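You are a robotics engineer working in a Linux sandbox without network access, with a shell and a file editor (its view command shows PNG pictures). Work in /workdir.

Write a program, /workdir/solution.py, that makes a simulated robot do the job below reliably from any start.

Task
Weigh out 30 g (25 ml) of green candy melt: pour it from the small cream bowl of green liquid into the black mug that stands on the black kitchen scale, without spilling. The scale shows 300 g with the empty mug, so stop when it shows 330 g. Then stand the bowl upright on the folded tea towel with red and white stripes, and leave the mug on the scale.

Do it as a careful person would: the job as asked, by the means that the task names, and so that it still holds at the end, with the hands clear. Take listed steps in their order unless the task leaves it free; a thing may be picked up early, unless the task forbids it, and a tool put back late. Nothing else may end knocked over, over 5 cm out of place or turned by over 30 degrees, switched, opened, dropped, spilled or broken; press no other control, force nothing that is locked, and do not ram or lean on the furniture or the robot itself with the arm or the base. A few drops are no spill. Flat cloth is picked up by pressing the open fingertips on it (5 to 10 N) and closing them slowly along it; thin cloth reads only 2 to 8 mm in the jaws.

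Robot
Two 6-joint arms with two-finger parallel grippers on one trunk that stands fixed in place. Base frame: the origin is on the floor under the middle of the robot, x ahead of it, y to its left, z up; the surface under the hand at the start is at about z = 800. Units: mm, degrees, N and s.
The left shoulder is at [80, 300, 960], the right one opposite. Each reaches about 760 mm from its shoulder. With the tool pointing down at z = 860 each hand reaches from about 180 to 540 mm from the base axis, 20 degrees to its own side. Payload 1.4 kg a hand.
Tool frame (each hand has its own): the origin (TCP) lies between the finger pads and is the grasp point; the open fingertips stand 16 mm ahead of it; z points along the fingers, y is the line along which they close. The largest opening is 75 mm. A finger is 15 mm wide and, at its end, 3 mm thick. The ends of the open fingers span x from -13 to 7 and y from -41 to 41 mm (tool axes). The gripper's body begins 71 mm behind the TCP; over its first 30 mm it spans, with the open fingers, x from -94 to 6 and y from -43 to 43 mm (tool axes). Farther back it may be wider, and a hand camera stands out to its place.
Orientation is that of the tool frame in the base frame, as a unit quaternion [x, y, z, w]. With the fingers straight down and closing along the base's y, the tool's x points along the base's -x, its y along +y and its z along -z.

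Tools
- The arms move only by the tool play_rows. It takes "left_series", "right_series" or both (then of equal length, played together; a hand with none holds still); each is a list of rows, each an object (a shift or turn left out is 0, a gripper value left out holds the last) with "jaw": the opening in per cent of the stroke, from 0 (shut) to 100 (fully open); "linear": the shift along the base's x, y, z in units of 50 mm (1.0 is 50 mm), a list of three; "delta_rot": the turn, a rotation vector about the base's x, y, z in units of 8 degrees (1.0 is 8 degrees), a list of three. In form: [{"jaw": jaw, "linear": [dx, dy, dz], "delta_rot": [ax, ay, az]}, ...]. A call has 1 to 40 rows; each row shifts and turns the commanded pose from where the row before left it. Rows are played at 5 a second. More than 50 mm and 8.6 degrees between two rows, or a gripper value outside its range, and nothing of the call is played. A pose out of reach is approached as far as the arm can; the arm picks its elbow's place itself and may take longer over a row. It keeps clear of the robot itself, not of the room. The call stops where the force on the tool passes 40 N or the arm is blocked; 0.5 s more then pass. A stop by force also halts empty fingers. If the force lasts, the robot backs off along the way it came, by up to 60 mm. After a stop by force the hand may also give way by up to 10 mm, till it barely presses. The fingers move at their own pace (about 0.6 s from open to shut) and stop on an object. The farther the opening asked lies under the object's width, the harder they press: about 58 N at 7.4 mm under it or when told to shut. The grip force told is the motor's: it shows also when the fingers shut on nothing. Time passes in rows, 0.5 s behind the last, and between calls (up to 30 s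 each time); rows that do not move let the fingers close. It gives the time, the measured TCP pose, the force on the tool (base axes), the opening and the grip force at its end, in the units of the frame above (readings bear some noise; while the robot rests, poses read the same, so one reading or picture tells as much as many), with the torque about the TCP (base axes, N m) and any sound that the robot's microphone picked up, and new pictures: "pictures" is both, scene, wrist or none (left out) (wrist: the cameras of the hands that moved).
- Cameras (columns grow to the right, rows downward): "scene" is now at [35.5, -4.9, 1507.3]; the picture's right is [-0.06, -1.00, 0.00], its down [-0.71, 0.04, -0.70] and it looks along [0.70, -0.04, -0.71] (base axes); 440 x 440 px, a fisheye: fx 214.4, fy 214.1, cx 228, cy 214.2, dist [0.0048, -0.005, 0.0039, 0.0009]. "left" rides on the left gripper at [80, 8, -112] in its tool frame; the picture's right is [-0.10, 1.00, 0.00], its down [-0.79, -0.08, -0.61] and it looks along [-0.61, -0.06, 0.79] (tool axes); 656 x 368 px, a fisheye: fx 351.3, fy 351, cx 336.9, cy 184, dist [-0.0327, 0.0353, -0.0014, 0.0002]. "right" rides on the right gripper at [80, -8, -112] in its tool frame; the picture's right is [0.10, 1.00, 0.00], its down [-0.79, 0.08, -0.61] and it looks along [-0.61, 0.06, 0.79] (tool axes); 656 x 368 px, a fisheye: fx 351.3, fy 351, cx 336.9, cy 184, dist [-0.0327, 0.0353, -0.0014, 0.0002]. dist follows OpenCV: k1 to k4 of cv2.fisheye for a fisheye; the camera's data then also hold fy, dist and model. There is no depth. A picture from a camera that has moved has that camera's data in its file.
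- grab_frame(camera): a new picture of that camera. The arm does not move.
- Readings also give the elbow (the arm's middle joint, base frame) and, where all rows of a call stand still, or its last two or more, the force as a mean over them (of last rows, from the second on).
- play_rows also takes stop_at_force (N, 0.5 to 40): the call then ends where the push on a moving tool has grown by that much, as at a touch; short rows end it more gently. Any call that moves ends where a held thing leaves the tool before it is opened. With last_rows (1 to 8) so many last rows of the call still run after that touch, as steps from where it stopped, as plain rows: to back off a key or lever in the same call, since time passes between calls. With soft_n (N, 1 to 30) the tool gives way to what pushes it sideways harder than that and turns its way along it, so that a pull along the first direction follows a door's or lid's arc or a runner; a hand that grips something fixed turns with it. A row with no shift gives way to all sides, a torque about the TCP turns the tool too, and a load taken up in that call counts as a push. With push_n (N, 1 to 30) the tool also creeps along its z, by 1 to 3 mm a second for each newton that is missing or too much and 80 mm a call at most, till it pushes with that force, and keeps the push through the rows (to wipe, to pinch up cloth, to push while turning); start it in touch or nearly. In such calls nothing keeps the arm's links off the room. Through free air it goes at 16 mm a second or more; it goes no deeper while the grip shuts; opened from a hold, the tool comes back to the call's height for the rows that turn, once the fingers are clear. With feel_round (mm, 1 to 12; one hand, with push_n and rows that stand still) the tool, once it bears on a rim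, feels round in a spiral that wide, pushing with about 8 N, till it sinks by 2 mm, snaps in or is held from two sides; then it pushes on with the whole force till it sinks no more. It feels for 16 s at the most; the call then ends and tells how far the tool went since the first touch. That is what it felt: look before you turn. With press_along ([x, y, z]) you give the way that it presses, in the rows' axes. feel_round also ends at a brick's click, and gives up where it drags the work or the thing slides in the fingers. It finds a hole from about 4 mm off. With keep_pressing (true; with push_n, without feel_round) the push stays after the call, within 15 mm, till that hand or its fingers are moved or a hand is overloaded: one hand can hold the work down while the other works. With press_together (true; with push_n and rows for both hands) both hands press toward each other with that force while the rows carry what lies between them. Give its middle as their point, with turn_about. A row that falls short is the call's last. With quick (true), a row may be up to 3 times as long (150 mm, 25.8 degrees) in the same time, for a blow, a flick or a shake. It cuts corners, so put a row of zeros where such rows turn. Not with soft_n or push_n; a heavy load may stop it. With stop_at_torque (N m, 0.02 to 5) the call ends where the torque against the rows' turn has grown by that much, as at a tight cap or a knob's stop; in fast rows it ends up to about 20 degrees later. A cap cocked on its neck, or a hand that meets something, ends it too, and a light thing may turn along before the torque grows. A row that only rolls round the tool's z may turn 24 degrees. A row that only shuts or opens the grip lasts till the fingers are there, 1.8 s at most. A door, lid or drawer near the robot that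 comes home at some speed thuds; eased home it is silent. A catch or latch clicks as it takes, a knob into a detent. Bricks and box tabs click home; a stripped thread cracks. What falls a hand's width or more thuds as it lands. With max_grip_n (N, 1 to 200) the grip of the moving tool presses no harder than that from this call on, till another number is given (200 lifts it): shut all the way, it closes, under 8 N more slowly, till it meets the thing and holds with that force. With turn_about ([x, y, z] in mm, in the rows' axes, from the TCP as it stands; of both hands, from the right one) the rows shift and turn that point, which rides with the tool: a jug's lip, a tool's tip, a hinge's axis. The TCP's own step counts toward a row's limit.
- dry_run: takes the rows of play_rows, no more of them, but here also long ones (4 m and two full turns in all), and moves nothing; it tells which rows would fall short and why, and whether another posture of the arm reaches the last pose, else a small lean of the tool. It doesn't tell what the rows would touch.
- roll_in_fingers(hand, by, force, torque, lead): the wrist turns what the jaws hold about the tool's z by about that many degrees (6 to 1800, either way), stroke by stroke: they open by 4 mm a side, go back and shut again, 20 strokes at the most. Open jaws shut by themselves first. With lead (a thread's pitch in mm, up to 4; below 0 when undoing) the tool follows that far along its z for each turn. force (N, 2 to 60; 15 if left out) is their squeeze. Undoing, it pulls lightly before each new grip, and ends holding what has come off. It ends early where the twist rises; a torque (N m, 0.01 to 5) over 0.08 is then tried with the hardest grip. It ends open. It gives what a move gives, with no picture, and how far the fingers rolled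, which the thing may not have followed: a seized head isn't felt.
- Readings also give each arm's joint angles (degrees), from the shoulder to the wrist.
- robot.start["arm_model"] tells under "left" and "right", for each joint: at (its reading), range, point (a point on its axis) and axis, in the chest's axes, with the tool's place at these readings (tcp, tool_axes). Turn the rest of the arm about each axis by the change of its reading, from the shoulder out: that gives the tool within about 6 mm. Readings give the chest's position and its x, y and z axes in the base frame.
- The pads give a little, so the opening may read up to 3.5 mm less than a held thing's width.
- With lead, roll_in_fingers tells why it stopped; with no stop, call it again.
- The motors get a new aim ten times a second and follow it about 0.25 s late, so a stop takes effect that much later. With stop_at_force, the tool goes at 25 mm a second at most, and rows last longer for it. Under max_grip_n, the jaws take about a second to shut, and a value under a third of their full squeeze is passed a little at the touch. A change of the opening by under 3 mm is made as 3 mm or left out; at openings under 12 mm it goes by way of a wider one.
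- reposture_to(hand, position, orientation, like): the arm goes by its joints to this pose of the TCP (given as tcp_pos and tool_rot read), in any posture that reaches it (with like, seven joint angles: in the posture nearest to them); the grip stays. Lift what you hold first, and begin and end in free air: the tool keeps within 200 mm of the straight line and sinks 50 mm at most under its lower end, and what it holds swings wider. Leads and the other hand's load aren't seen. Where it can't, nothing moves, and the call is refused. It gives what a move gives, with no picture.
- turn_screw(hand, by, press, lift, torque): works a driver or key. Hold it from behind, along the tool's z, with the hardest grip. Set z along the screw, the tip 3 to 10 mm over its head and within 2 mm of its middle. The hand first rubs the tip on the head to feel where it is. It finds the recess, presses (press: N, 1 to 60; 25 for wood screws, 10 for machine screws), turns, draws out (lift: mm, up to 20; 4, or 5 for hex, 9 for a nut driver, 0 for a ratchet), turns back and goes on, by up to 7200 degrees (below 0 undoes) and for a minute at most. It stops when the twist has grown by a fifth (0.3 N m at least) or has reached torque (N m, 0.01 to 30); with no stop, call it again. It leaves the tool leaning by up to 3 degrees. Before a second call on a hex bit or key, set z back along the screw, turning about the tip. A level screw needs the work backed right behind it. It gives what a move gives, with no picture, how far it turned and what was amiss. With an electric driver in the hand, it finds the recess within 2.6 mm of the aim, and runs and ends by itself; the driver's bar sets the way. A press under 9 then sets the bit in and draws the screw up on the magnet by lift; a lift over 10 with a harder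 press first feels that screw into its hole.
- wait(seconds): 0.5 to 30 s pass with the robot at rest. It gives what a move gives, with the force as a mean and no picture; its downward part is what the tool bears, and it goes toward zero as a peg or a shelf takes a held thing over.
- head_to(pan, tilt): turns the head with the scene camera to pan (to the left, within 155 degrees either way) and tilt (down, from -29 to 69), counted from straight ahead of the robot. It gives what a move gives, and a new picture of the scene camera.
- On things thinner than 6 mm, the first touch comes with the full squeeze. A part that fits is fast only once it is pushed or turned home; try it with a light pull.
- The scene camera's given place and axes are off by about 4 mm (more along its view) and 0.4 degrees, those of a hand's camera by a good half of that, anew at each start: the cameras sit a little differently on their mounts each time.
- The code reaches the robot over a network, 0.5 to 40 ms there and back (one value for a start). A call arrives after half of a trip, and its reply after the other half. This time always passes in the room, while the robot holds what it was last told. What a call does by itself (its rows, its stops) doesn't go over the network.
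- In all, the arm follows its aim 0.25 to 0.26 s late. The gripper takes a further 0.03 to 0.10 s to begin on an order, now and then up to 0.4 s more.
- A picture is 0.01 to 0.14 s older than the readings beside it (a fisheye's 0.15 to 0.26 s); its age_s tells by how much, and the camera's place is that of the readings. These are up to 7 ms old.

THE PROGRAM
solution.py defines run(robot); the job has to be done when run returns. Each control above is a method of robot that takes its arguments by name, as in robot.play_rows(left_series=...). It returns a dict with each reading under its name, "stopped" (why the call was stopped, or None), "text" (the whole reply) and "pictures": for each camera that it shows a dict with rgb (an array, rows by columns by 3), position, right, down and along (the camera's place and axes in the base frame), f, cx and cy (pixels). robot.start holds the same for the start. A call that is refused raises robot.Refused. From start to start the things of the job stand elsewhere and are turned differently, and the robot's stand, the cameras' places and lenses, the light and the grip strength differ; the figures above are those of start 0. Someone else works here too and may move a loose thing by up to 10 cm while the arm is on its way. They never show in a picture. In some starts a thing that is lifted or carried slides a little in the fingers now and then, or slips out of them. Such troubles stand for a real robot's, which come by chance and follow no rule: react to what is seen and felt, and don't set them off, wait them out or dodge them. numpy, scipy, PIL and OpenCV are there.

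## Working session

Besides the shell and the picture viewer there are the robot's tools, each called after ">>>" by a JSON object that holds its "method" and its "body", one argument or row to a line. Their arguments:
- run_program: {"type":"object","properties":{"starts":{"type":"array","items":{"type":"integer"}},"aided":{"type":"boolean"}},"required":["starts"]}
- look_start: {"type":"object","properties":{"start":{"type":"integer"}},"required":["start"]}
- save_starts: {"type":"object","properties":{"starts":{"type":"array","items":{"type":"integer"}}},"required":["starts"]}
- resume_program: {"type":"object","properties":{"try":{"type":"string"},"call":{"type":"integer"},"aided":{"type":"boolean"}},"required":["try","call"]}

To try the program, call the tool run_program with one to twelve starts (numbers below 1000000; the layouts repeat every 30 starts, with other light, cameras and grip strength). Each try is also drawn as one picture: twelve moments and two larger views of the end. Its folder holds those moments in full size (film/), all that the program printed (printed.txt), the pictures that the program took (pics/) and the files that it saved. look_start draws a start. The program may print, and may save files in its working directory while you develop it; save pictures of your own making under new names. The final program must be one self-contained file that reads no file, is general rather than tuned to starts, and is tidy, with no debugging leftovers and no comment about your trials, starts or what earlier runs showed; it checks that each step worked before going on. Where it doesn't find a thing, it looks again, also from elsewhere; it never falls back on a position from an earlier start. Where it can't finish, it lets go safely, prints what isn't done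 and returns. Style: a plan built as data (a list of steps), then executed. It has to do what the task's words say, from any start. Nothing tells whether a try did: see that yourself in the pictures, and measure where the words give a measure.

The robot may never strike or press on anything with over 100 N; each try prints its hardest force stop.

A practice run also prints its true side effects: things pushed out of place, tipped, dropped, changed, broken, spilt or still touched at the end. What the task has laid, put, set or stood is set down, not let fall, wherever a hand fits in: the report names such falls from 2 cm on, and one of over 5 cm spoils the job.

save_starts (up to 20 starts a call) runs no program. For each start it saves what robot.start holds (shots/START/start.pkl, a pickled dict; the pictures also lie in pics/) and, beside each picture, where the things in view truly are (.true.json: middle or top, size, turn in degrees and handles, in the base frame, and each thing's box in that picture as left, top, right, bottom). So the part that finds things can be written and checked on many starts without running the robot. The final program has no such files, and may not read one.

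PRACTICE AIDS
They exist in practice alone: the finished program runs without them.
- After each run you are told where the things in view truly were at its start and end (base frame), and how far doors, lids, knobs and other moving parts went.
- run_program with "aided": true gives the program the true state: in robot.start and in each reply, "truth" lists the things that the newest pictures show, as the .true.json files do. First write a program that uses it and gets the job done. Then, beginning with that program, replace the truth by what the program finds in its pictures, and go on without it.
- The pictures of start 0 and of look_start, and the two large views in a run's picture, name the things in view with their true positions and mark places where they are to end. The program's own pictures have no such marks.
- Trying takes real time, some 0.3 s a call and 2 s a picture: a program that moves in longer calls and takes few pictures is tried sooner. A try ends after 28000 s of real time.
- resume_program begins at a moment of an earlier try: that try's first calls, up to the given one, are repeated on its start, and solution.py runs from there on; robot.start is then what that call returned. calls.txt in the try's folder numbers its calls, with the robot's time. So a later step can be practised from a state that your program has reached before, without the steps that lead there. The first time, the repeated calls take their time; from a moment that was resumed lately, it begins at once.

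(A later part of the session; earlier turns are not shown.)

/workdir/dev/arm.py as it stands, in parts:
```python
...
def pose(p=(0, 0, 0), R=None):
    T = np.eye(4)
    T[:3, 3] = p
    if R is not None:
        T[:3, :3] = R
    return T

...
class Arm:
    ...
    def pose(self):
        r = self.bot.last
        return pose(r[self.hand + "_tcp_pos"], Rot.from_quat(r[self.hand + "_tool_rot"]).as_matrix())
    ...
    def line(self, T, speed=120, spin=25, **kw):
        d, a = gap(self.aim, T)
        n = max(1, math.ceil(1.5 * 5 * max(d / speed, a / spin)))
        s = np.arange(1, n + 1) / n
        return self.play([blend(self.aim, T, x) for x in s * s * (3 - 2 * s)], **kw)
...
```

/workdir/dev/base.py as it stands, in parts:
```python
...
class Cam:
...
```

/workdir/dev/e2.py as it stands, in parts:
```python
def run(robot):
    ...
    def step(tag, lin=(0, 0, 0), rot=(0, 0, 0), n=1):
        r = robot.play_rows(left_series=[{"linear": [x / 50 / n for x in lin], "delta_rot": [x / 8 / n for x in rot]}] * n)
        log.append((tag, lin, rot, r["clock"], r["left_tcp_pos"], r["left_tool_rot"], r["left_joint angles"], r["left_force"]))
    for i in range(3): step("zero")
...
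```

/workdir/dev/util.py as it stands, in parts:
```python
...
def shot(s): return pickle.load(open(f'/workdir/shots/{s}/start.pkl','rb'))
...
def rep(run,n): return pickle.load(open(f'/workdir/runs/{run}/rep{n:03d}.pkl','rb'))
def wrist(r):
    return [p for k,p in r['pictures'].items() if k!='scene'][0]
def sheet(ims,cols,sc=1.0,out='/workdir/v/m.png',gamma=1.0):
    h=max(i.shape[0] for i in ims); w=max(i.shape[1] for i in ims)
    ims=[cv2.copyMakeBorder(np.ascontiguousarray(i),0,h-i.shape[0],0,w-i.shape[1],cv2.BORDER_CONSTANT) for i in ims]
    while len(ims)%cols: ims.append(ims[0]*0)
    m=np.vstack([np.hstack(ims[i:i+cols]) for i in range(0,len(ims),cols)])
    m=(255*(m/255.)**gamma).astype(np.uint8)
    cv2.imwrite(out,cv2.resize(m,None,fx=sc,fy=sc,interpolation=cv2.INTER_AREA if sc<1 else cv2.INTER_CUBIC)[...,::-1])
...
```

>>> {"method": "run_program", "body": {
  "starts": [1,14],
  "aided": true
}}

```text
start 1: the program ran to its end; ended at 131 s after 127 calls; force stops 0; side effects: none; picture: runs/007_start1/film.png
truly, at the start (base frame, mm): small bowl middle [710.0, 47.0, 820.0], turned 106.0 degrees; mug middle [403.0, -168.0, 865.0], turned -90.0 degrees; folded tea towel middle [381.0, 138.0, 808.0], turned -150.0 degrees; right eye of the bomb middle [424.0, 393.0, 866.0], turned -136.0 degrees; left eye of the bomb middle [422.0, 411.0, 866.0], turned -99.0 degrees; chocolate bomb with eyes middle [426.0, 403.0, 833.0], turned -110.0 degrees; paper case of the bomb with eyes middle [425.0, 400.0, 814.0], turned -90.0 degrees; food brush middle [315.0, 400.0, 803.0], turned -90.0 degrees; kitchen scale tare button middle [299.0, -205.0, 819.0], slid to -0.0 (shut 0.0, open 2.0); kitchen scale middle [385.0, -150.0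, 809.0], turned -90.0 degrees; round-tip piping bag middle [519.0, -488.0, 820.0]; grass piping nozzle middle [601.0, -394.0, 814.0], turned -177.0 degrees; skeleton hand ornament middle [648.0, 218.0, 821.0], turned -90.0 degrees; grass-tip piping bag middle [602.0, -488.0, 821.0]; short flameless candle middle [698.0, -188.0, 875.0], turned -50.0 degrees; remote off button middle [566.0, 570.0, 815.0], slid to -0.0 (shut 0.0, open 2.0)
truly, at the end (base frame, mm): small bowl middle [710.0, 47.0, 820.0], turned 106.0 degrees; mug middle [403.0, -168.0, 865.0], turned -90.0 degrees; folded tea towel middle [381.0, 138.0, 808.0], turned -150.0 degrees; kitchen scale tare button middle [299.0, -205.0, 819.0], slid to -0.0 (shut 0.0, open 2.0); kitchen scale middle [385.0, -150.0, 809.0], turned -90.0 degrees; round-tip piping bag middle [519.0, -488.0, 820.0]; grass piping nozzle middle [601.0, -394.0, 814.0], turned -177.0 degrees; food brush middle [315.0, 400.0, 803.0], turned -90.0 degrees; right eye of the bomb middle [424.0, 393.0, 866.0], turned -136.0 degrees; left eye of the bomb middle [422.0, 411.0, 866.0], turned -99.0 degrees; chocolate bomb with eyes middle [426.0, 403.0, 833.0], turned -110.0 degrees; grass-tip piping bag middle [602.0, -488.0, 821.0]; paper case of the bomb with eyes middle [425.0, 400.0, 814.0], turned -90.0 degrees; short flameless candle middle [698.0, -188.0, 875.0], turned -50.0 degrees; eye dish middle [705.0, -410.0, 807.0], turned -90.0 degrees; skeleton hand ornament middle [648.0, 218.0, 821.0], turned -90.0 degrees
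truly, parts that move: kitchen scale tare button slides from 0 (shut) to 2 (open) mm: -0 at the start, -0 to -0 on the way, -0 at the end; remote off button slides from 0 (shut) to 2 (open) mm: -0 at the start, -0 to -0 on the way, -0 at the end

start 14: the program ran to its end; ended at 130 s after 127 calls; force stops 0; side effects: none; picture: runs/007_start14/film.png
truly, at the start (base frame, mm): small bowl middle [685.0, 58.0, 820.0], turned 122.0 degrees; mug middle [403.0, -168.0, 865.0], turned -90.0 degrees; folded tea towel middle [357.0, 195.0, 808.0], turned 57.0 degrees; right eye of the bomb middle [424.0, 393.0, 866.0], turned -136.0 degrees; left eye of the bomb middle [422.0, 411.0, 866.0], turned -99.0 degrees; chocolate bomb with eyes middle [426.0, 403.0, 833.0], turned -110.0 degrees; paper case of the bomb with eyes middle [425.0, 400.0, 814.0], turned -90.0 degrees; food brush middle [315.0, 400.0, 803.0], turned -90.0 degrees; kitchen scale tare button middle [299.0, -205.0, 819.0], slid to -0.0 (shut 0.0, open 2.0); kitchen scale middle [385.0, -150.0, 809.0], turned -90.0 degrees; round-tip piping bag middle [519.0, -488.0, 820.0]; grass piping nozzle middle [601.0, -394.0, 814.0], turned -177.0 degrees; skeleton hand ornament middle [648.0, 218.0, 821.0], turned -90.0 degrees; grass-tip piping bag middle [602.0, -488.0, 821.0]; short flameless candle middle [698.0, -188.0, 875.0], turned -50.0 degrees; remote off button middle [566.0, 570.0, 815.0], slid to -0.0 (shut 0.0, open 2.0)
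truly, at the end (base frame, mm): small bowl middle [685.0, 58.0, 820.0], turned 122.0 degrees; mug middle [403.0, -168.0, 865.0], turned -90.0 degrees; folded tea towel middle [357.0, 195.0, 808.0], turned 57.0 degrees; kitchen scale tare button middle [299.0, -205.0, 819.0], slid to -0.0 (shut 0.0, open 2.0); kitchen scale middle [385.0, -150.0, 809.0], turned -90.0 degrees; round-tip piping bag middle [519.0, -488.0, 820.0]; grass piping nozzle middle [601.0, -394.0, 814.0], turned -177.0 degrees; food brush middle [315.0, 400.0, 803.0], turned -90.0 degrees; right eye of the bomb middle [424.0, 393.0, 866.0], turned -136.0 degrees; left eye of the bomb middle [422.0, 411.0, 866.0], turned -99.0 degrees; chocolate bomb with eyes middle [426.0, 403.0, 833.0], turned -110.0 degrees; paper case of the bomb with eyes middle [425.0, 400.0, 814.0], turned -90.0 degrees; grass-tip piping bag middle [602.0, -488.0, 821.0]; short flameless candle middle [698.0, -188.0, 875.0], turned -50.0 degrees; eye dish middle [705.0, -410.0, 807.0], turned -90.0 degrees; skeleton hand ornament middle [648.0, 218.0, 821.0], turned -90.0 degrees
truly, parts that move: kitchen scale tare button slides from 0 (shut) to 2 (open) mm: -0 at the start, -0 to -0 on the way, -0 at the end; remote off button slides from 0 (shut) to 2 (open) mm: -0 at the start, -0 to -0 on the way, -0 at the end
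```

```bash
cd /workdir; cat > /tmp/a.py <<'E'
exec(open('/workdir/dev/util.py').read())
np.set_printoptions(precision=1,suppress=True,linewidth=200)
for run in ('007_start1','007_start14'):
    for seq in pickle.load(open(f'runs/{run}/log.pkl','rb')):
        A=np.array([s[0] for s in seq]); Q=np.array([s[1] for s in seq]); L=A-Q; sg=np.array([1,-1,1,1,1,1])
        dn=L[15:21]; up=L[29:36]
        print(run,A[0].round(),'small: bias',(up.mean(0)+dn.mean(0))/2,'play',(up.mean(0)-dn.mean(0))/2*sg,'sd',(up.std(0)+dn.std(0))/2,'big play',(L[[-1,-3]].mean(0)-L[[-2,-4]].mean(0))/2*sg)
print(L[6:24,1]); print(L[6:24,2]); print(L[6:24,3])
E
python3 /tmp/a.py | sed 's/  */ /g'
```

```text
007_start1 [15. 47. 65. 13. 82. 14.] small: bias [ 0. -0.2 0.2 -0.3 0.1 -0. ] play [0.2 0.8 0.1 0.5 0.4 0.2] sd [0. 0.1 0.2 0.2 0.1 0.1] big play [0.2 0.8 0.3 0.4 0.3 0.1]
007_start1 [38. 17. 87. 31. 85. 15.] small: bias [-0.1 -0.2 0.3 -0.5 -0.1 -0.1] play [0.2 0.5 0.1 0.7 0.4 0.2] sd [0.1 0.1 0.2 0.2 0.1 0.1] big play [0.3 0.7 0.5 0.5 0.5 0.3]
007_start1 [ 24. -21. 145. 11. 90. 20.] small: bias [-0. 0. -0. -0.2 0. -0.1] play [0.2 0.2 0.3 0.3 0.2 0.2] sd [0.1 0.1 0.1 0.2 0.2 0.1] big play [0.2 0.3 0.4 0.6 0.3 0.3]
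007_start14 [15. 47. 65. 13. 82. 14.] small: bias [-0.1 -0.2 0.2 -0.3 -0.2 -0. ] play [0.1 0.8 0.1 0.3 0.2 0.2] sd [0. 0.1 0.2 0.2 0.1 0.1] big play [ 0.2 0.7 -0.1 0.4 0.3 0.3]
007_start14 [38. 17. 87. 31. 85. 15.] small: bias [-0.2 -0.2 0.2 -0.2 -0.3 -0.2] play [0.2 0.5 0.1 0.4 0.3 0.3] sd [0.1 0.1 0.2 0.2 0.2 0.1] big play [0.3 0.6 0.3 0.6 0.3 0.4]
007_start14 [ 24. -21. 145. 11. 90. 20.] small: bias [-0.1 -0.1 -0. 0. -0.1 -0. ] play [0.3 0.3 0.4 0.5 0.3 0.3] sd [0.1 0.1 0.1 0.2 0.1 0.1] big play [0.2 0.1 0.3 0.5 0.3 0.3]
[-0.7 -0.3 -0.2 0.1 0.2 0. 0.3 0.3 0. 0.4 0.1 0.1 0.2 0.2 0.3 0.2 -0.2 -0.4]
[ 0.5 0.1 -0.2 -0.4 -0.1 -0.3 -0.5 -0.5 -0.3 -0.5 -0.3 -0.5 -0.4 -0.2 -0.5 -0.2 0.3 0.3]
[ 0.5 0. 0. -0.3 -0.6 -0.6 -0.1 -0.4 -0.8 -0.5 -0.7 0.1 -0.4 -0.6 -0.4 -0.7 -0.2 0.2]
```

```bash
cd /workdir; cat > /tmp/a.py <<'E'
exec(open('/workdir/dev/util.py').read())
for n in (10,12,18,22):
    r=rep('006_start1',n); cam=Cam(wrist(r)); T=pose(r['left_tcp_pos'],Rot.from_quat(r['left_tool_rot']).as_matrix())
    M=np.linalg.inv(T)@pose(cam.p,cam.R); print(M[:3,3],M[:3,2].round(3).tolist(),M[:3,0].round(3).tolist())
ims=[]
for h in ('left','right'):
    st=[]
    for s in range(30):
        p=shot(s)['pictures'][h]; st.append(p['rgb'].astype(float))
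    m=np.median(st,0).astype(np.uint8); 
    m=cv2.resize(m[100:368,90:590],None,fx=2.5,fy=2.5,interpolation=cv2.INTER_CUBIC); ims.append(m)
print({(tuple(Cam(shot(s)['pictures']['left']).f),tuple(Cam(shot(s)['pictures']['scene']).f)) for s in range(30)})
im=shot(7)['pictures']['right']['rgb']; im=cv2.resize(im[100:368,90:590],None,fx=2.5,fy=2.5,interpolation=cv2.INTER_CUBIC)
for x in range(100,590,50): cv2.putText(im,str(x),(int((x-90+.5)*2.5),12),0,0.4,(255,255,255)); cv2.line(im,(int((x-90+.5)*2.5),0),(int((x-90+.5)*2.5),8),(255,255,255))
sheet([im],1,gamma=0.6)
E
python3 /tmp/a.py
```

```text
[  79.98    8.48 -112.57] [-0.611, -0.061, 0.789] [-0.097, 0.995, 0.002]
[  79.65    8.56 -112.67] [-0.609, -0.061, 0.791] [-0.096, 0.995, 0.002]
[  79.63    8.52 -112.09] [-0.609, -0.058, 0.791] [-0.097, 0.995, -0.002]
[  79.83    8.44 -112.72] [-0.609, -0.06, 0.791] [-0.096, 0.995, 0.001]
{((np.float64(351.3), np.float64(351.0)), (np.float64(214.4), np.float64(214.1)))}
```

View /workdir/v/m.png

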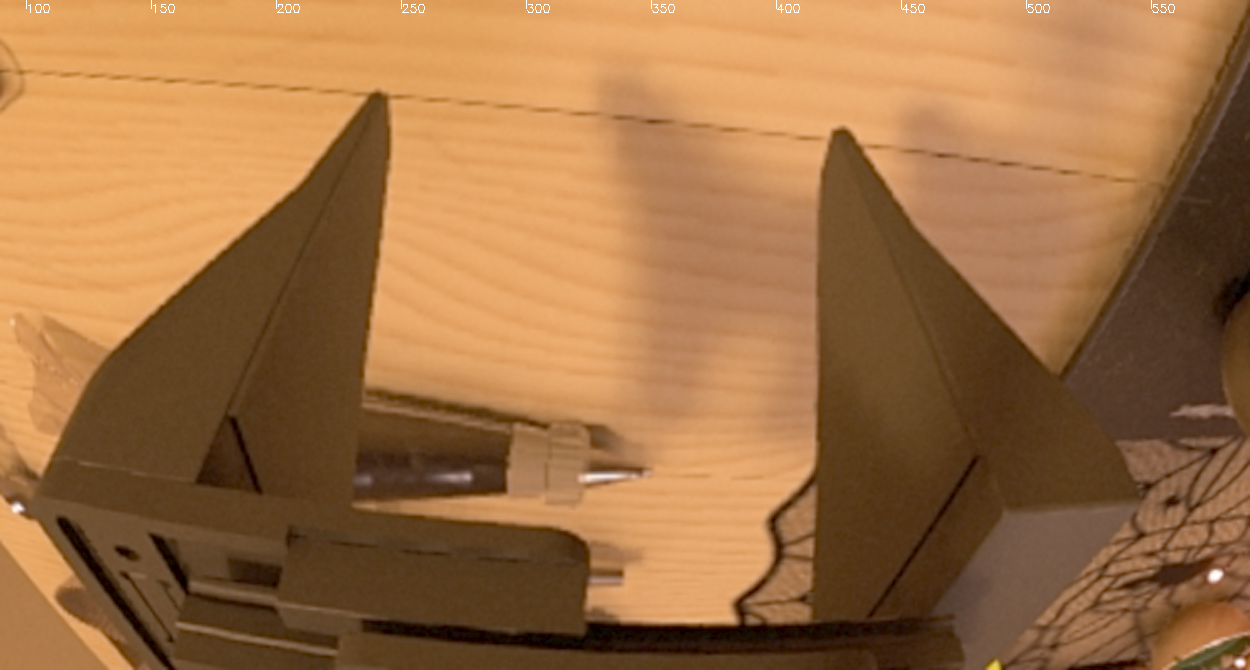

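```bash
cd /workdir; ls; ls dev runs; cat dev/base.py dev/arm.py
```

```text
dev
pics
runs
shots
solution.py
start0
v
dev:
arm.py
base.py
e1.py
e2.py
e3.py
e4.py
e5.py
mont.py
mv.py
plan.py
see.py
util.py

runs:
003_start0
004_start0
005_start0
005_start12
005_start2
005_start20
006_start1
007_start1
007_start14
import copy
import itertools
import math
import time
import cv2
import numpy as np
from scipy.optimize import least_squares
from scipy.spatial.transform import Rotation as Rot

UP = np.array([0.0, 0.0, 1.0])

def unit(v):
    v = np.asarray(v, float)
    return v / np.linalg.norm(v)

def turn(axis, deg):
    x, y, z = unit(axis)
    k = np.array([[0, -z, y], [z, 0, -x], [-y, x, 0]])
    a = math.radians(deg)
    return np.eye(3) + math.sin(a) * k + (1 - math.cos(a)) * k @ k

def rotvec(R):
    return np.degrees(Rot.from_matrix(R).as_rotvec())

def from_rotvec(v):
    return Rot.from_rotvec(np.radians(v)).as_matrix()

class Kin:
    LIVE = [0, 1, 3, 4, 5, 6]
    def __init__(self, start, hand):
        m = start["arm_model"][hand]
        C = np.array(start["chest axes"], float).T
        o = np.array(start["chest position"], float)
        self.at = np.array(m["at"])[self.LIVE]
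        self.lo, self.hi = np.array(m["range"])[self.LIVE].T
        self.point = np.array(m["point"])[self.LIVE] @ C.T + o
        self.axis = np.array(m["axis"])[self.LIVE] @ C.T
        self.axis /= np.linalg.norm(self.axis, axis=1)[:, None]
        self.p0 = C @ np.array(m["tcp"]) + o
        self.R0 = Rot.from_matrix(C @ np.array(m["tool_axes"]).T).as_matrix()
    def chain(self, q):
        R, t = np.eye(3), np.zeros(3)
        pts, axes = [], []
        for i in range(6):
            pts.append(R @ self.point[i] + t)
            axes.append(R @ self.axis[i])
            J = turn(self.axis[i], q[i] - self.at[i])
            t = t + R @ (self.point[i] - J @ self.point[i])
            R = R @ J
        return R @ self.p0 + t, R @ self.R0, np.array(pts), np.array(axes)
    def fk(self, q):
        return self.chain(q)[:2]
    def ik(self, p, R, q=None, n=40):
        q = self.at.copy() if q is None else np.array(q, float)
        for _ in range(n):
            pc, Rc, pts, axes = self.chain(q)
            e = np.r_[p - pc, 200 * np.radians(rotvec(R @ Rc.T))]
            if np.linalg.norm(e) < 0.05:
                break
            J = np.vstack([np.cross(axes, pc - pts).T, 200 * axes.T])
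            dq = np.degrees(J.T @ np.linalg.solve(J @ J.T + 25 * np.eye(6), e))
            q = np.clip(q + dq * min(1, 20 / max(np.abs(dq).max(), 1e-9)), self.lo, self.hi)
        return q, float(np.linalg.norm(e))

class Cam:
    def __init__(self, pic):
        self.rgb = pic.get("rgb")
        self.p = np.array(pic["position"], float)
        self.R = Rot.from_matrix(np.array([pic["right"], pic["down"], pic["along"]], float).T).as_matrix()
        self.f = np.array([pic["f"], pic.get("fy", pic["f"])], float)
        self.c = np.array([pic["cx"], pic["cy"]], float)
        self.k = np.array(pic.get("dist", np.zeros(4)), float)
    def warp(self, t):
        s = t * t
        k = self.k
        return t * (1 + s * (k[0] + s * (k[1] + s * (k[2] + s * k[3]))))
    def project(self, P):
        v = (np.asarray(P, float) - self.p) @ self.R
        r = np.hypot(v[..., 0], v[..., 1]) + 1e-12
        d = self.warp(np.arctan2(r, v[..., 2]))
        return v[..., :2] * (d / r)[..., None] * self.f + self.c
    def rays(self, uv):
        m = (np.asarray(uv, float) - self.c) / self.f
        d = np.hypot(m[..., 0], m[..., 1]) + 1e-12
        t = d.copy()
        for _ in range(8):
            t = t - (self.warp(t) - d)
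        v = np.concatenate([m * (np.sin(t) / d)[..., None], np.cos(t)[..., None]], -1)
        return v @ self.R.T
    def on_level(self, uv, z):
        r = self.rays(uv)
        return self.p + r * ((z - self.p[2]) / r[..., 2])[..., None]

def tool_frame(yaw, pitch, roll):
    """yaw about base z, pitch forward from straight down, roll about the tool's z."""
    R0 = np.diag([-1.0, 1.0, -1.0])
    return turn(UP, yaw) @ turn([0, 1, 0], -pitch) @ R0 @ turn(UP, roll)

BOWL_R, BOWL_H, WALL_SLOPE = 40.5, 39.0, 16.5
MUG_R, MUG_H, SCALE_H = 39.0, 95.0, 18.0
PLAY = np.array([0.25, 0.8, 0.5, 0.45, 0.45, 0.4])

def pose(p=(0, 0, 0), R=None):
    T = np.eye(4)
    T[:3, 3] = p
    if R is not None:
        T[:3, :3] = R
    return T

def shifted(T, d):
    return pose(T[:3, 3] + d, T[:3, :3])

def apply(T, P):
    return np.asarray(P, float) @ T[:3, :3].T + T[:3, 3]

def blend(A, B, s):
    v = rotvec(B[:3, :3] @ A[:3, :3].T)
    return pose(A[:3, 3] + s * (B[:3, 3] - A[:3, 3]), from_rotvec(s * v) @ A[:3, :3])

def gap(A, B):
    return np.linalg.norm(B[:3, 3] - A[:3, 3]), np.linalg.norm(rotvec(B[:3, :3] @ A[:3, :3].T))

def grip_in_bowl(side, lean, depth=12.0, slope=WALL_SLOPE):
    """Tool pose in the bowl's frame (origin mid rim, z up, x forward); side=+1: on the left."""
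    out, fwd = np.array([0.0, side, 0.0]), np.array([1.0, 0.0, 0.0])
    b, a = math.radians(slope), math.radians(lean)
    fall = -math.cos(b) * UP - math.sin(b) * out
    y = side * (math.cos(b) * out - math.sin(b) * UP)
    z = math.cos(a) * fall + math.sin(a) * fwd
    tip = (BOWL_R - 1.8) * out + depth * fall + 0.5 * depth * math.tan(a) * fwd
    return pose(tip - 16 * z, np.array([np.cross(y, z), y, z]).T)

class Arm:
    def __init__(self, bot, hand):
        self.bot, self.hand = bot, hand
        self.kin = Kin(bot.robot.start, hand)
        self.aim = self.pose
        self.q_aim = self.q
        self.slack = np.zeros(6)
        self.lens = Cam(bot.robot.start["pictures"][hand])
        self.mount = np.linalg.inv(self.pose) @ pose(self.lens.p, self.lens.R)
    def camera_at(self, T):
        cam = copy.copy(self.lens)
        M = T @ self.mount
        cam.p, cam.R = M[:3, 3], M[:3, :3]
        return cam
    @property
    def pose(self):
        r = self.bot.last
        return pose(r[self.hand + "_tcp_pos"], Rot.from_quat(r[self.hand + "_tool_rot"]).as_matrix())
    @property
    def q(self):
        return self.solve(self.pose, np.array(self.bot.last[self.hand + "_joint angles"])[Kin.LIVE])[0]
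    def solve(self, T, q=None):
        return self.kin.ik(T[:3, 3], T[:3, :3], self.q_aim if q is None else q)
    def fk(self, q):
        return pose(*self.kin.fk(q))
    def play(self, poses, jaws=None, **kw):
        rows, prev = [], self.aim
        for i, T in enumerate(poses):
            row = {"linear": ((T[:3, 3] - prev[:3, 3]) / 50).tolist(),
                   "delta_rot": (rotvec(T[:3, :3] @ prev[:3, :3].T) / 8).tolist()}
            if jaws is not None:
                row["jaw"] = float(jaws[i] if np.ndim(jaws) else jaws)
            rows.append(row)
            prev = T
        for i in range(0, len(rows), 40):
            k = dict(kw)
            if i + 40 < len(rows):
                k.pop("pictures", None)
            q0, a0 = self.q, self.q_aim
            r = self.bot.call("play_rows", **{self.hand + "_series": rows[i:i + 40]}, **k)
            if r["stopped"]:
                self.aim, self.q_aim = self.pose, self.q
                self.slack[:] = 0
                break
            self.aim = poses[min(i + 40, len(rows)) - 1]
            self.q_aim = self.solve(self.aim, self.q)[0]
            self.slack = np.clip(self.slack + (self.q_aim - a0) - (self.q - q0), -PLAY, PLAY)
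        return r
    def line(self, T, speed=120, spin=25, **kw):
        d, a = gap(self.aim, T)
        n = max(1, math.ceil(1.5 * 5 * max(d / speed, a / spin)))
        s = np.arange(1, n + 1) / n
        return self.play([blend(self.aim, T, x) for x in s * s * (3 - 2 * s)], **kw)
    def swing(self, T, q=None, rate=25, **kw):
        q, e = self.solve(T, q)
        d, a = gap(self.aim, T)
        n = max(1, math.ceil(1.5 * 5 * max(np.abs(q - self.q_aim).max() / rate, d / 140, a / 25)))
        s = np.arange(1, n + 1) / n
        return self.play([self.fk(self.q_aim + x * (q - self.q_aim)) for x in s * s * (3 - 2 * s)], **kw)
    def sync(self, T):
        self.bot.call("reposture_to", hand=self.hand, position=T[:3, 3].tolist(), orientation=Rot.from_matrix(T[:3, :3]).as_quat().tolist())
        self.aim, self.q_aim = T, self.solve(T, self.q)[0]
    def look(self):
        return Cam(self.bot.call("grab_frame", camera=self.hand)["pictures"][self.hand])
    def trim(self, shift, loose):
        """Shifts the TCP a little with the wrist alone; along loose it may end anywhere."""
        p, R, pts, axes = self.kin.chain(self.q)
        across = np.eye(3) - np.outer(loose, loose)
        J = np.radians(across @ np.cross(axes, p - pts).T)[:, 3:5]
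        dq = np.zeros(6)
        dq[3:5] = np.linalg.lstsq(J, across @ shift, rcond=None)[0]
        dq[3:5] += np.where(abs(dq[3:5]) > 0.2, 0.5 * (PLAY[3:5] * np.sign(dq[3:5]) - self.slack[3:5]), 0)
        return self.line(self.fk(self.q_aim + dq), 20)
    def nudge(self, T, speed=40, **kw):
        """Aim so that the joints, friction and all, come to rest at T."""
        q = self.q
        e = self.solve(T, q)[0] - q
        want = PLAY * np.clip(e / 0.25, -1, 1)
        return self.line(self.fk(self.q_aim + e + want - self.slack), speed, **kw)

class Bot:
    def __init__(self, robot):
        self.robot, self.last = robot, robot.start
        self.arm = {h: Arm(self, h) for h in ("left", "right")}
        self.n = 0
    def call(self, name, **kw):
        r = getattr(self.robot, name)(**kw)
        self.n += 1
        self.last = {**self.last, **r}
        if r.get("pictures"):
            pickle.dump({k: v for k, v in self.last.items() if k != "arm_model"}, open(f"rep{self.n:03d}.pkl", "wb"))
        return r
```

```bash
cd /workdir; cat dev/see.py dev/plan.py
```

```text
def sample(img, uv):
    uv = np.asarray(uv, np.float32)
    flat = uv.reshape(-1, uv.shape[-2], 2)
    out = cv2.remap(img, flat[..., 0], flat[..., 1], cv2.INTER_LINEAR, borderMode=cv2.BORDER_REPLICATE)
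    return out.reshape(uv.shape[:-1] + img.shape[2:])

def circle(r, z=0.0, n=72):
    a = (np.arange(n) + 0.5) * 2 * np.pi / n
    return np.stack([r * np.cos(a), r * np.sin(a), np.full(n, z)], 1)

def log_colour(rgb, blur=0.7):
    return np.log(cv2.GaussianBlur(rgb.astype(np.float32), (0, 0), blur) + 12)

def greenness(rgb):
    """Above 0 on green things, below 0 on the rest; the room's colour cast is taken out."""
    c = log_colour(rgb)
    lit = rgb.max(2) > 40
    g = c[..., 1] - c[..., 0]
    g = g - np.median(g[lit]) - 0.3
    yellow = (rgb[..., 0] > 150) & (rgb[..., 1] > 130)
    return np.where(yellow, np.minimum(g, -0.1), g).astype(np.float32)

PROFILE = np.array([[40.5, -1.5], [39.3, -6], [37.85, -11], [35.8, -16], [33.4, -21.5], [30.2, -27], [27.3, -30.5], [22, -34]])

def rim_contour(eye, radius, tube, sign, n=72):
    """Points and normals of a round rim's outer (sign 1) or inner (-1) outline, seen from eye."""
    mid = circle(radius, -tube, n)
    out = circle(1.0, 0.0, n)
    nrm = np.cross(np.cross(UP, out), mid - eye)
    nrm *= -sign / np.linalg.norm(nrm, axis=1)[:, None]
    return mid + tube * nrm, nrm, (out @ eye) / np.hypot(*eye[:2])

def body_contour(eye, profile):
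    pts, nrm = [], []
    z = np.linspace(profile[0, 1] - 1, profile[-1, 1] + 0.5, 60)
    r = np.interp(-z, -profile[:, 1], profile[:, 0])
    slope = np.interp(-z, -profile[:, 1], np.gradient(profile[:, 0], profile[:, 1]))
    c = (r + slope * (eye[2] - z)) / np.hypot(*eye[:2])
    ok = np.abs(c) < 1
    for s in (-1, 1):
        a = math.atan2(eye[1], eye[0]) + s * np.arccos(c[ok])
        pts.append(np.stack([r[ok] * np.cos(a), r[ok] * np.sin(a), z[ok]], 1)[::2])
        nrm.append(np.stack([np.cos(a), np.sin(a), -slope[ok]], 1)[::2])
    nrm = np.vstack(nrm)
    return np.vstack(pts), nrm / np.linalg.norm(nrm, axis=1)[:, None]

def in_picture(cam, T, pts, nrm):
    uv = cam.project(apply(T, pts))
    n = cam.project(apply(T, pts + 0.1 * nrm)) - uv
    h, w = cam.rgb.shape[:2]
    return uv, n / (np.linalg.norm(n, axis=1)[:, None] + 1e-12), ((uv > 2) & (uv < [w - 3, h - 3])).all(1)

def edge_strength(img, uv, n, measure, half):
    h, w = img.shape[:2]
    e = measure(sample(img, uv - half * n), sample(img, uv + half * n))
    return e * ((uv > 1) & (uv < [w - 2, h - 2])).all(-1)

def moved(T, x):
    return pose(T[:3, 3] + x[:3], from_rotvec(x[3] * T[:3, 0] + x[4] * T[:3, 1]) @ T[:3, :3])

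def search_outline(cam, img, T, outline, span, depth, keep=4):
    """The likeliest places of an outline within span mm across the view and depth mm along it."""
    img = cv2.GaussianBlur(img, (0, 0), 1.2)
    away = np.linalg.norm(T[:3, 3] - cam.p)
    mid = cam.project(T[:3, 3])
    s = np.arange(-1, 1.001, 1 / math.ceil(span / away * cam.f[0] / 2.5)) * span / away * cam.f[0]
    grid = np.stack(np.meshgrid(s, s), -1).reshape(-1, 2)
    found = []
    for far in away * np.exp(np.linspace(-1, 1, 2 * math.ceil(depth / away / 0.035) + 1) * depth / away):
        M = pose(cam.p + cam.rays(mid) * far, T[:3, :3])
        score = 0
        for pts, nrm, measure in outline(apply(np.linalg.inv(M), cam.p)):
            if len(pts):
                uv, n, _ = in_picture(cam, M, pts[::2], nrm[::2])
                score = score + np.clip(edge_strength(img, uv + grid[:, None], n, measure, 2.0), -0.2, 0.5).sum(1)
        i = score.argmax()
        found.append((score[i], pose(cam.p + cam.rays(mid + grid[i]) * far, T[:3, :3])))
    return [M for _, M in sorted(found, key=lambda f: -f[0])[:keep]]

def fit_outline(cam, img, T, outline, tilt_sd, reaches=(7, 5, 3, 2.5)):
    """Pose of a round thing whose outline lies best on the picture's edges, and the share that does."""
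    up = T[:3, 2].copy()
    for reach in reaches:
        s = np.arange(-reach, reach + 0.01, 0.25)
        parts = []
        for pts, nrm, measure in outline(apply(np.linalg.inv(T), cam.p)):
            if len(pts):
                uv, n, inside = in_picture(cam, T, pts, nrm)
                e = edge_strength(img, uv[:, None] + s[:, None] * n[:, None], n[:, None], measure, 1.0)
                k = (e * np.exp(-0.5 * (s / reach) ** 2)).argmax(1)
                w = np.clip(e[np.arange(len(k)), k] / 0.4, 0, 1) * inside
                parts.append((pts, uv + s[k, None] * n, n, w))
        pts, uv, n, w = (np.concatenate(x) for x in zip(*parts))
        def miss(M):
            return ((cam.project(apply(M, pts)) - uv) * n).sum(1)
        def residual(x):
            M = moved(T, x)
            return np.r_[miss(M) * w, (M[:3, 2] - up) * 57.3 / tilt_sd, x[:3] / 30]
        T = moved(T, least_squares(residual, np.zeros(5), loss="cauchy", f_scale=reach / 4, max_nfev=12).x)
    d = miss(T)
    fit_outline.dbg = (pts, uv, n, w, d, (abs(d) < 1) & (w > 0.3), [len(p[0]) for p in parts])
    return T, float(np.mean(np.minimum(2 * w, 1) * np.exp(-0.5 * d ** 2)))

def any_edge(a, b):
    return 0.8 * np.linalg.norm((a - b)[..., :3], axis=-1)

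def bowl_outline(eye):
    p, n, near = rim_contour(eye, BOWL_R - 1.3, 1.3, -1)
    if eye[2] > 0.06 * np.linalg.norm(eye):
        yield p[near > 0.25], n[near > 0.25], lambda a, b: 0.8 * (b - a)[..., 3] + 0.4 * (a - b)[..., 0]
        p, n, near = rim_contour(eye, BOWL_R - 1.3, 1.3, 1)
        yield p[near < 0.25], n[near < 0.25], lambda a, b: (a - b)[..., 1]
    else:
        yield p[near > 0.35], n[near > 0.35], any_edge
    yield *body_contour(eye, PROFILE), any_edge

def locate(cam, T, outline, span, depth, tilt_sd=3.0):
    img = np.dstack([log_colour(cam.rgb), greenness(cam.rgb)])
    starts = search_outline(cam, img, T, outline, span, depth)
    best = max((fit_outline(cam, img, M, outline, tilt_sd) + (fit_outline.dbg,) for M in starts), key=lambda f: f[1])
    fit_outline.dbg = best[2]
    return best[:2]

HAND_BALLS = np.array([[88, 0, -123, 20], [50, 0, -124, 12], [-3, 18, 5, 10], [-3, -18, 5, 10],
                       [-18, 22, -35, 22], [-18, -22, -35, 22], [-20, 25, -86, 30], [-20, -25, -86, 30],
                       [-66, 25, -86, 32], [-66, -25, -86, 32], [-44, 0, -135, 42], [-44, 0, -185, 45]], float)
SEED = np.array([0.0, 30.0, 90.0, 20.0, 90.0, 0.0])

def heading(a, b):
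    return math.degrees(math.atan2(b[1] - a[1], b[0] - a[0]))

def level(p, yaw):
    return pose(p, turn(UP, yaw))

def along(yaw):
    return turn(UP, yaw)[:, 0]

def balls(kin, q):
    """Balls (x, y, z, radius) that cover a hand and its arm."""
    p, R, pts, _ = kin.chain(q)
    s = np.linspace(0, 1, 5)[:, None]
    links = np.vstack([pts[1] + s * (pts[2] - pts[1]), pts[2] + s * (pts[3] - pts[2])])
    return np.vstack([np.c_[HAND_BALLS[:, :3] @ R.T + p, HAND_BALLS[:, 3]], np.c_[links, np.full(10, 48.0)]])

def room(b, posts):
    """Least gap between balls and upright posts (x, y, top, radius)."""
    posts = np.asarray(posts, float)[:, None]
    side = np.hypot(b[:, 0] - posts[..., 0], b[:, 1] - posts[..., 1]) - posts[..., 3]
    over = b[:, 2] - posts[..., 2]
    d = np.where((side > 0) & (over > 0), np.hypot(side, over), np.maximum(side, over))
    return float((d - b[:, 3]).min())

def apart(a, b):
    return float((np.linalg.norm(a[:, None, :3] - b[:, :3], axis=2) - a[:, None, 3] - b[:, 3]).min())

def joint_room(kin, q):
    return float(min((q - kin.lo).min(), (kin.hi - q).min(), q[2] - 18))

def trace(kin, poses, q=None, stride=35):
    """Joint angles along straight lines through the poses, or None where they leave the arm's reach."""
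    q, out = SEED if q is None else q, []
    for A, B in zip([poses[0]] + list(poses), poses):
        d, a = gap(A, B)
        n = max(1, math.ceil(max(d / stride, a / 12)))
        for i in range(1, n + 1):
            T = blend(A, B, i / n)
            q, e = kin.ik(T[:3, 3], T[:3, :3], q, 25)
            if e > 0.5 or joint_room(kin, q) < 5:
                return None
            out.append(q)
    return out

def tipped(lip, yaw, side, tilt):
    """Bowl pose with the rim's point across from the fingers at lip."""
    return level(lip, yaw) @ pose(R=turn([1, 0, 0], side * tilt)) @ pose([0, side * BOWL_R, 0])

def lip_height(tilt):
    """How far the lip has to be over the mug's rim for the bowl's belly to clear it."""
    return 14 + 39 * (1 - math.sin(math.radians(tilt)))

def pour_pose(mug, yaw, side, tilt):
    return tipped(mug + UP * lip_height(tilt) + side * 6 * along(yaw + 90), yaw, side, tilt)

def approach(G, yaw):
    """Poses from free air down to the grasp G: high, look, hover."""
    back = -along(yaw)
    def raised(dist, rise, nod):
        return pose(G[:3, 3] + dist * back + rise * UP, turn(along(yaw + 90), nod) @ G[:3, :3])
    return raised(75, 150, 0), raised(40, 55, 5), raised(4, 30, 0)

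def plan_grasp(kin, bowl, posts, sag=10):
    """Ways to pinch the rim, cheapest first: (cost, side, lean, yaw)."""
    aim = heading(kin.point[0], bowl)
    outer = 1 if kin.point[0, 1] > 0 else -1
    found = []
    for side in (outer, -outer):
        for swing in (10, 20, 30, 40):
            yaw = aim + side * swing
            for lean in range(38, 63, 2):
                G = level(bowl + sag * UP, yaw) @ grip_in_bowl(side, lean)
                if trace(kin, [shifted(G, 3 * along(aim))]) is None:
                    continue
                path = trace(kin, list(approach(G, aim)) + [G, shifted(G, 150 * UP - 60 * along(aim))])
                if path is None:
                    continue
                free = min(room(balls(kin, q) - [0, 0, sag, 0], posts) for q in path)
                if free > 10:
                    cost = lean + 0.4 * max(0, 45 - free) + 0.05 * abs(swing - 25) + (6 if side != outer else 0)
                    found.append((cost, side, lean, yaw))
                    break
    return sorted(found)

def plan_pour(kin, grip, side, mug):
    """The heading of the bowl at which the arm tips it most freely, or None."""
    aim = heading(kin.point[0], mug)
    found = []
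    for swing in range(-40, 61, 10):
        yaw = aim + side * swing
        poses = [shifted(pour_pose(mug, yaw, side, 0), 35 * UP)] + [pour_pose(mug, yaw, side, t) for t in (0, 30, 60)]
        path = trace(kin, [B @ grip for B in poses])
        if path:
            tight = min(min(joint_room(kin, q), 150 - q[2] + 20) for q in path)
            found.append((max(0, 30 - tight) + 0.1 * abs(swing - 10), yaw))
    return min(found)[1] if found else None

def plan_set_down(kin, grip, side, spot, posts):
    """The heading of the bowl at which the arm can stand it on the spot, or None."""
    aim = heading(kin.point[0], spot)
    found = []
    for swing in range(-30, 61, 10):
        yaw = aim + side * swing
        G = level(spot + UP * BOWL_H, yaw) @ grip
        path = trace(kin, [shifted(G, 130 * UP), shifted(G, -10 * UP)])
        if path:
            free = min(room(balls(kin, q), posts) for q in path)
            tight = min(joint_room(kin, q) for q in path)
            if free > 15:
                found.append((max(0, 25 - tight) + 0.5 * max(0, 60 - free) + 0.1 * abs(swing - 20), yaw))
    return min(found)[1] if found else None

def free_view(uv):
    """How far pixels of a hand's camera lie from the picture's edge and the open fingers."""
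    u, v = uv[:, 0], uv[:, 1]
    edge = np.minimum(np.minimum(u, 655 - u), v)
    return np.minimum(edge, np.maximum(135 - v, np.minimum(np.minimum(u - 250, 410 - u), 280 - v)))

def plan_view(arm, sights, dists, slopes, nod, others, posts):
    """Joint angles at which this hand's camera has the sights in free view, best first."""
    kin, middle, found = arm.kin, sights.mean(0), []
    outer = 1 if kin.point[0, 1] > 0 else -1
    for bearing, dist, slope in itertools.product(range(70, 181, 10), dists, slopes):
        yaw = outer * bearing + 180
        right = along(yaw + 90)
        eye = middle - dist * turn(right, slope) @ along(yaw)
        look = turn(right, slope - nod) @ along(yaw)
        T = pose(eye, np.array([right, np.cross(look, right), look]).T) @ np.linalg.inv(arm.mount)
        path = trace(kin, [T]) if free_view(arm.camera_at(T).project(sights)).min() > 8 else None
        if path is None:
            continue
        b = balls(kin, path[0])
        free = min(room(b, posts), min(apart(b, o) for o in others) - 10)
        if free > 30 and min(apart(np.c_[np.linspace(eye, middle, 8)[:5], np.full(5, 20)], o) for o in others) > 0:
            cost = (0.1 * dist + 0.4 * max(0, 55 - free) + 0.5 * max(0, 20 - joint_room(kin, path[0]))
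                    + 0.3 * max(0, -10 - path[0][1]) + 0.02 * abs(bearing - 130))
            found.append((cost, len(found), path[0], free, bearing, dist, slope))
    return sorted(found)
```

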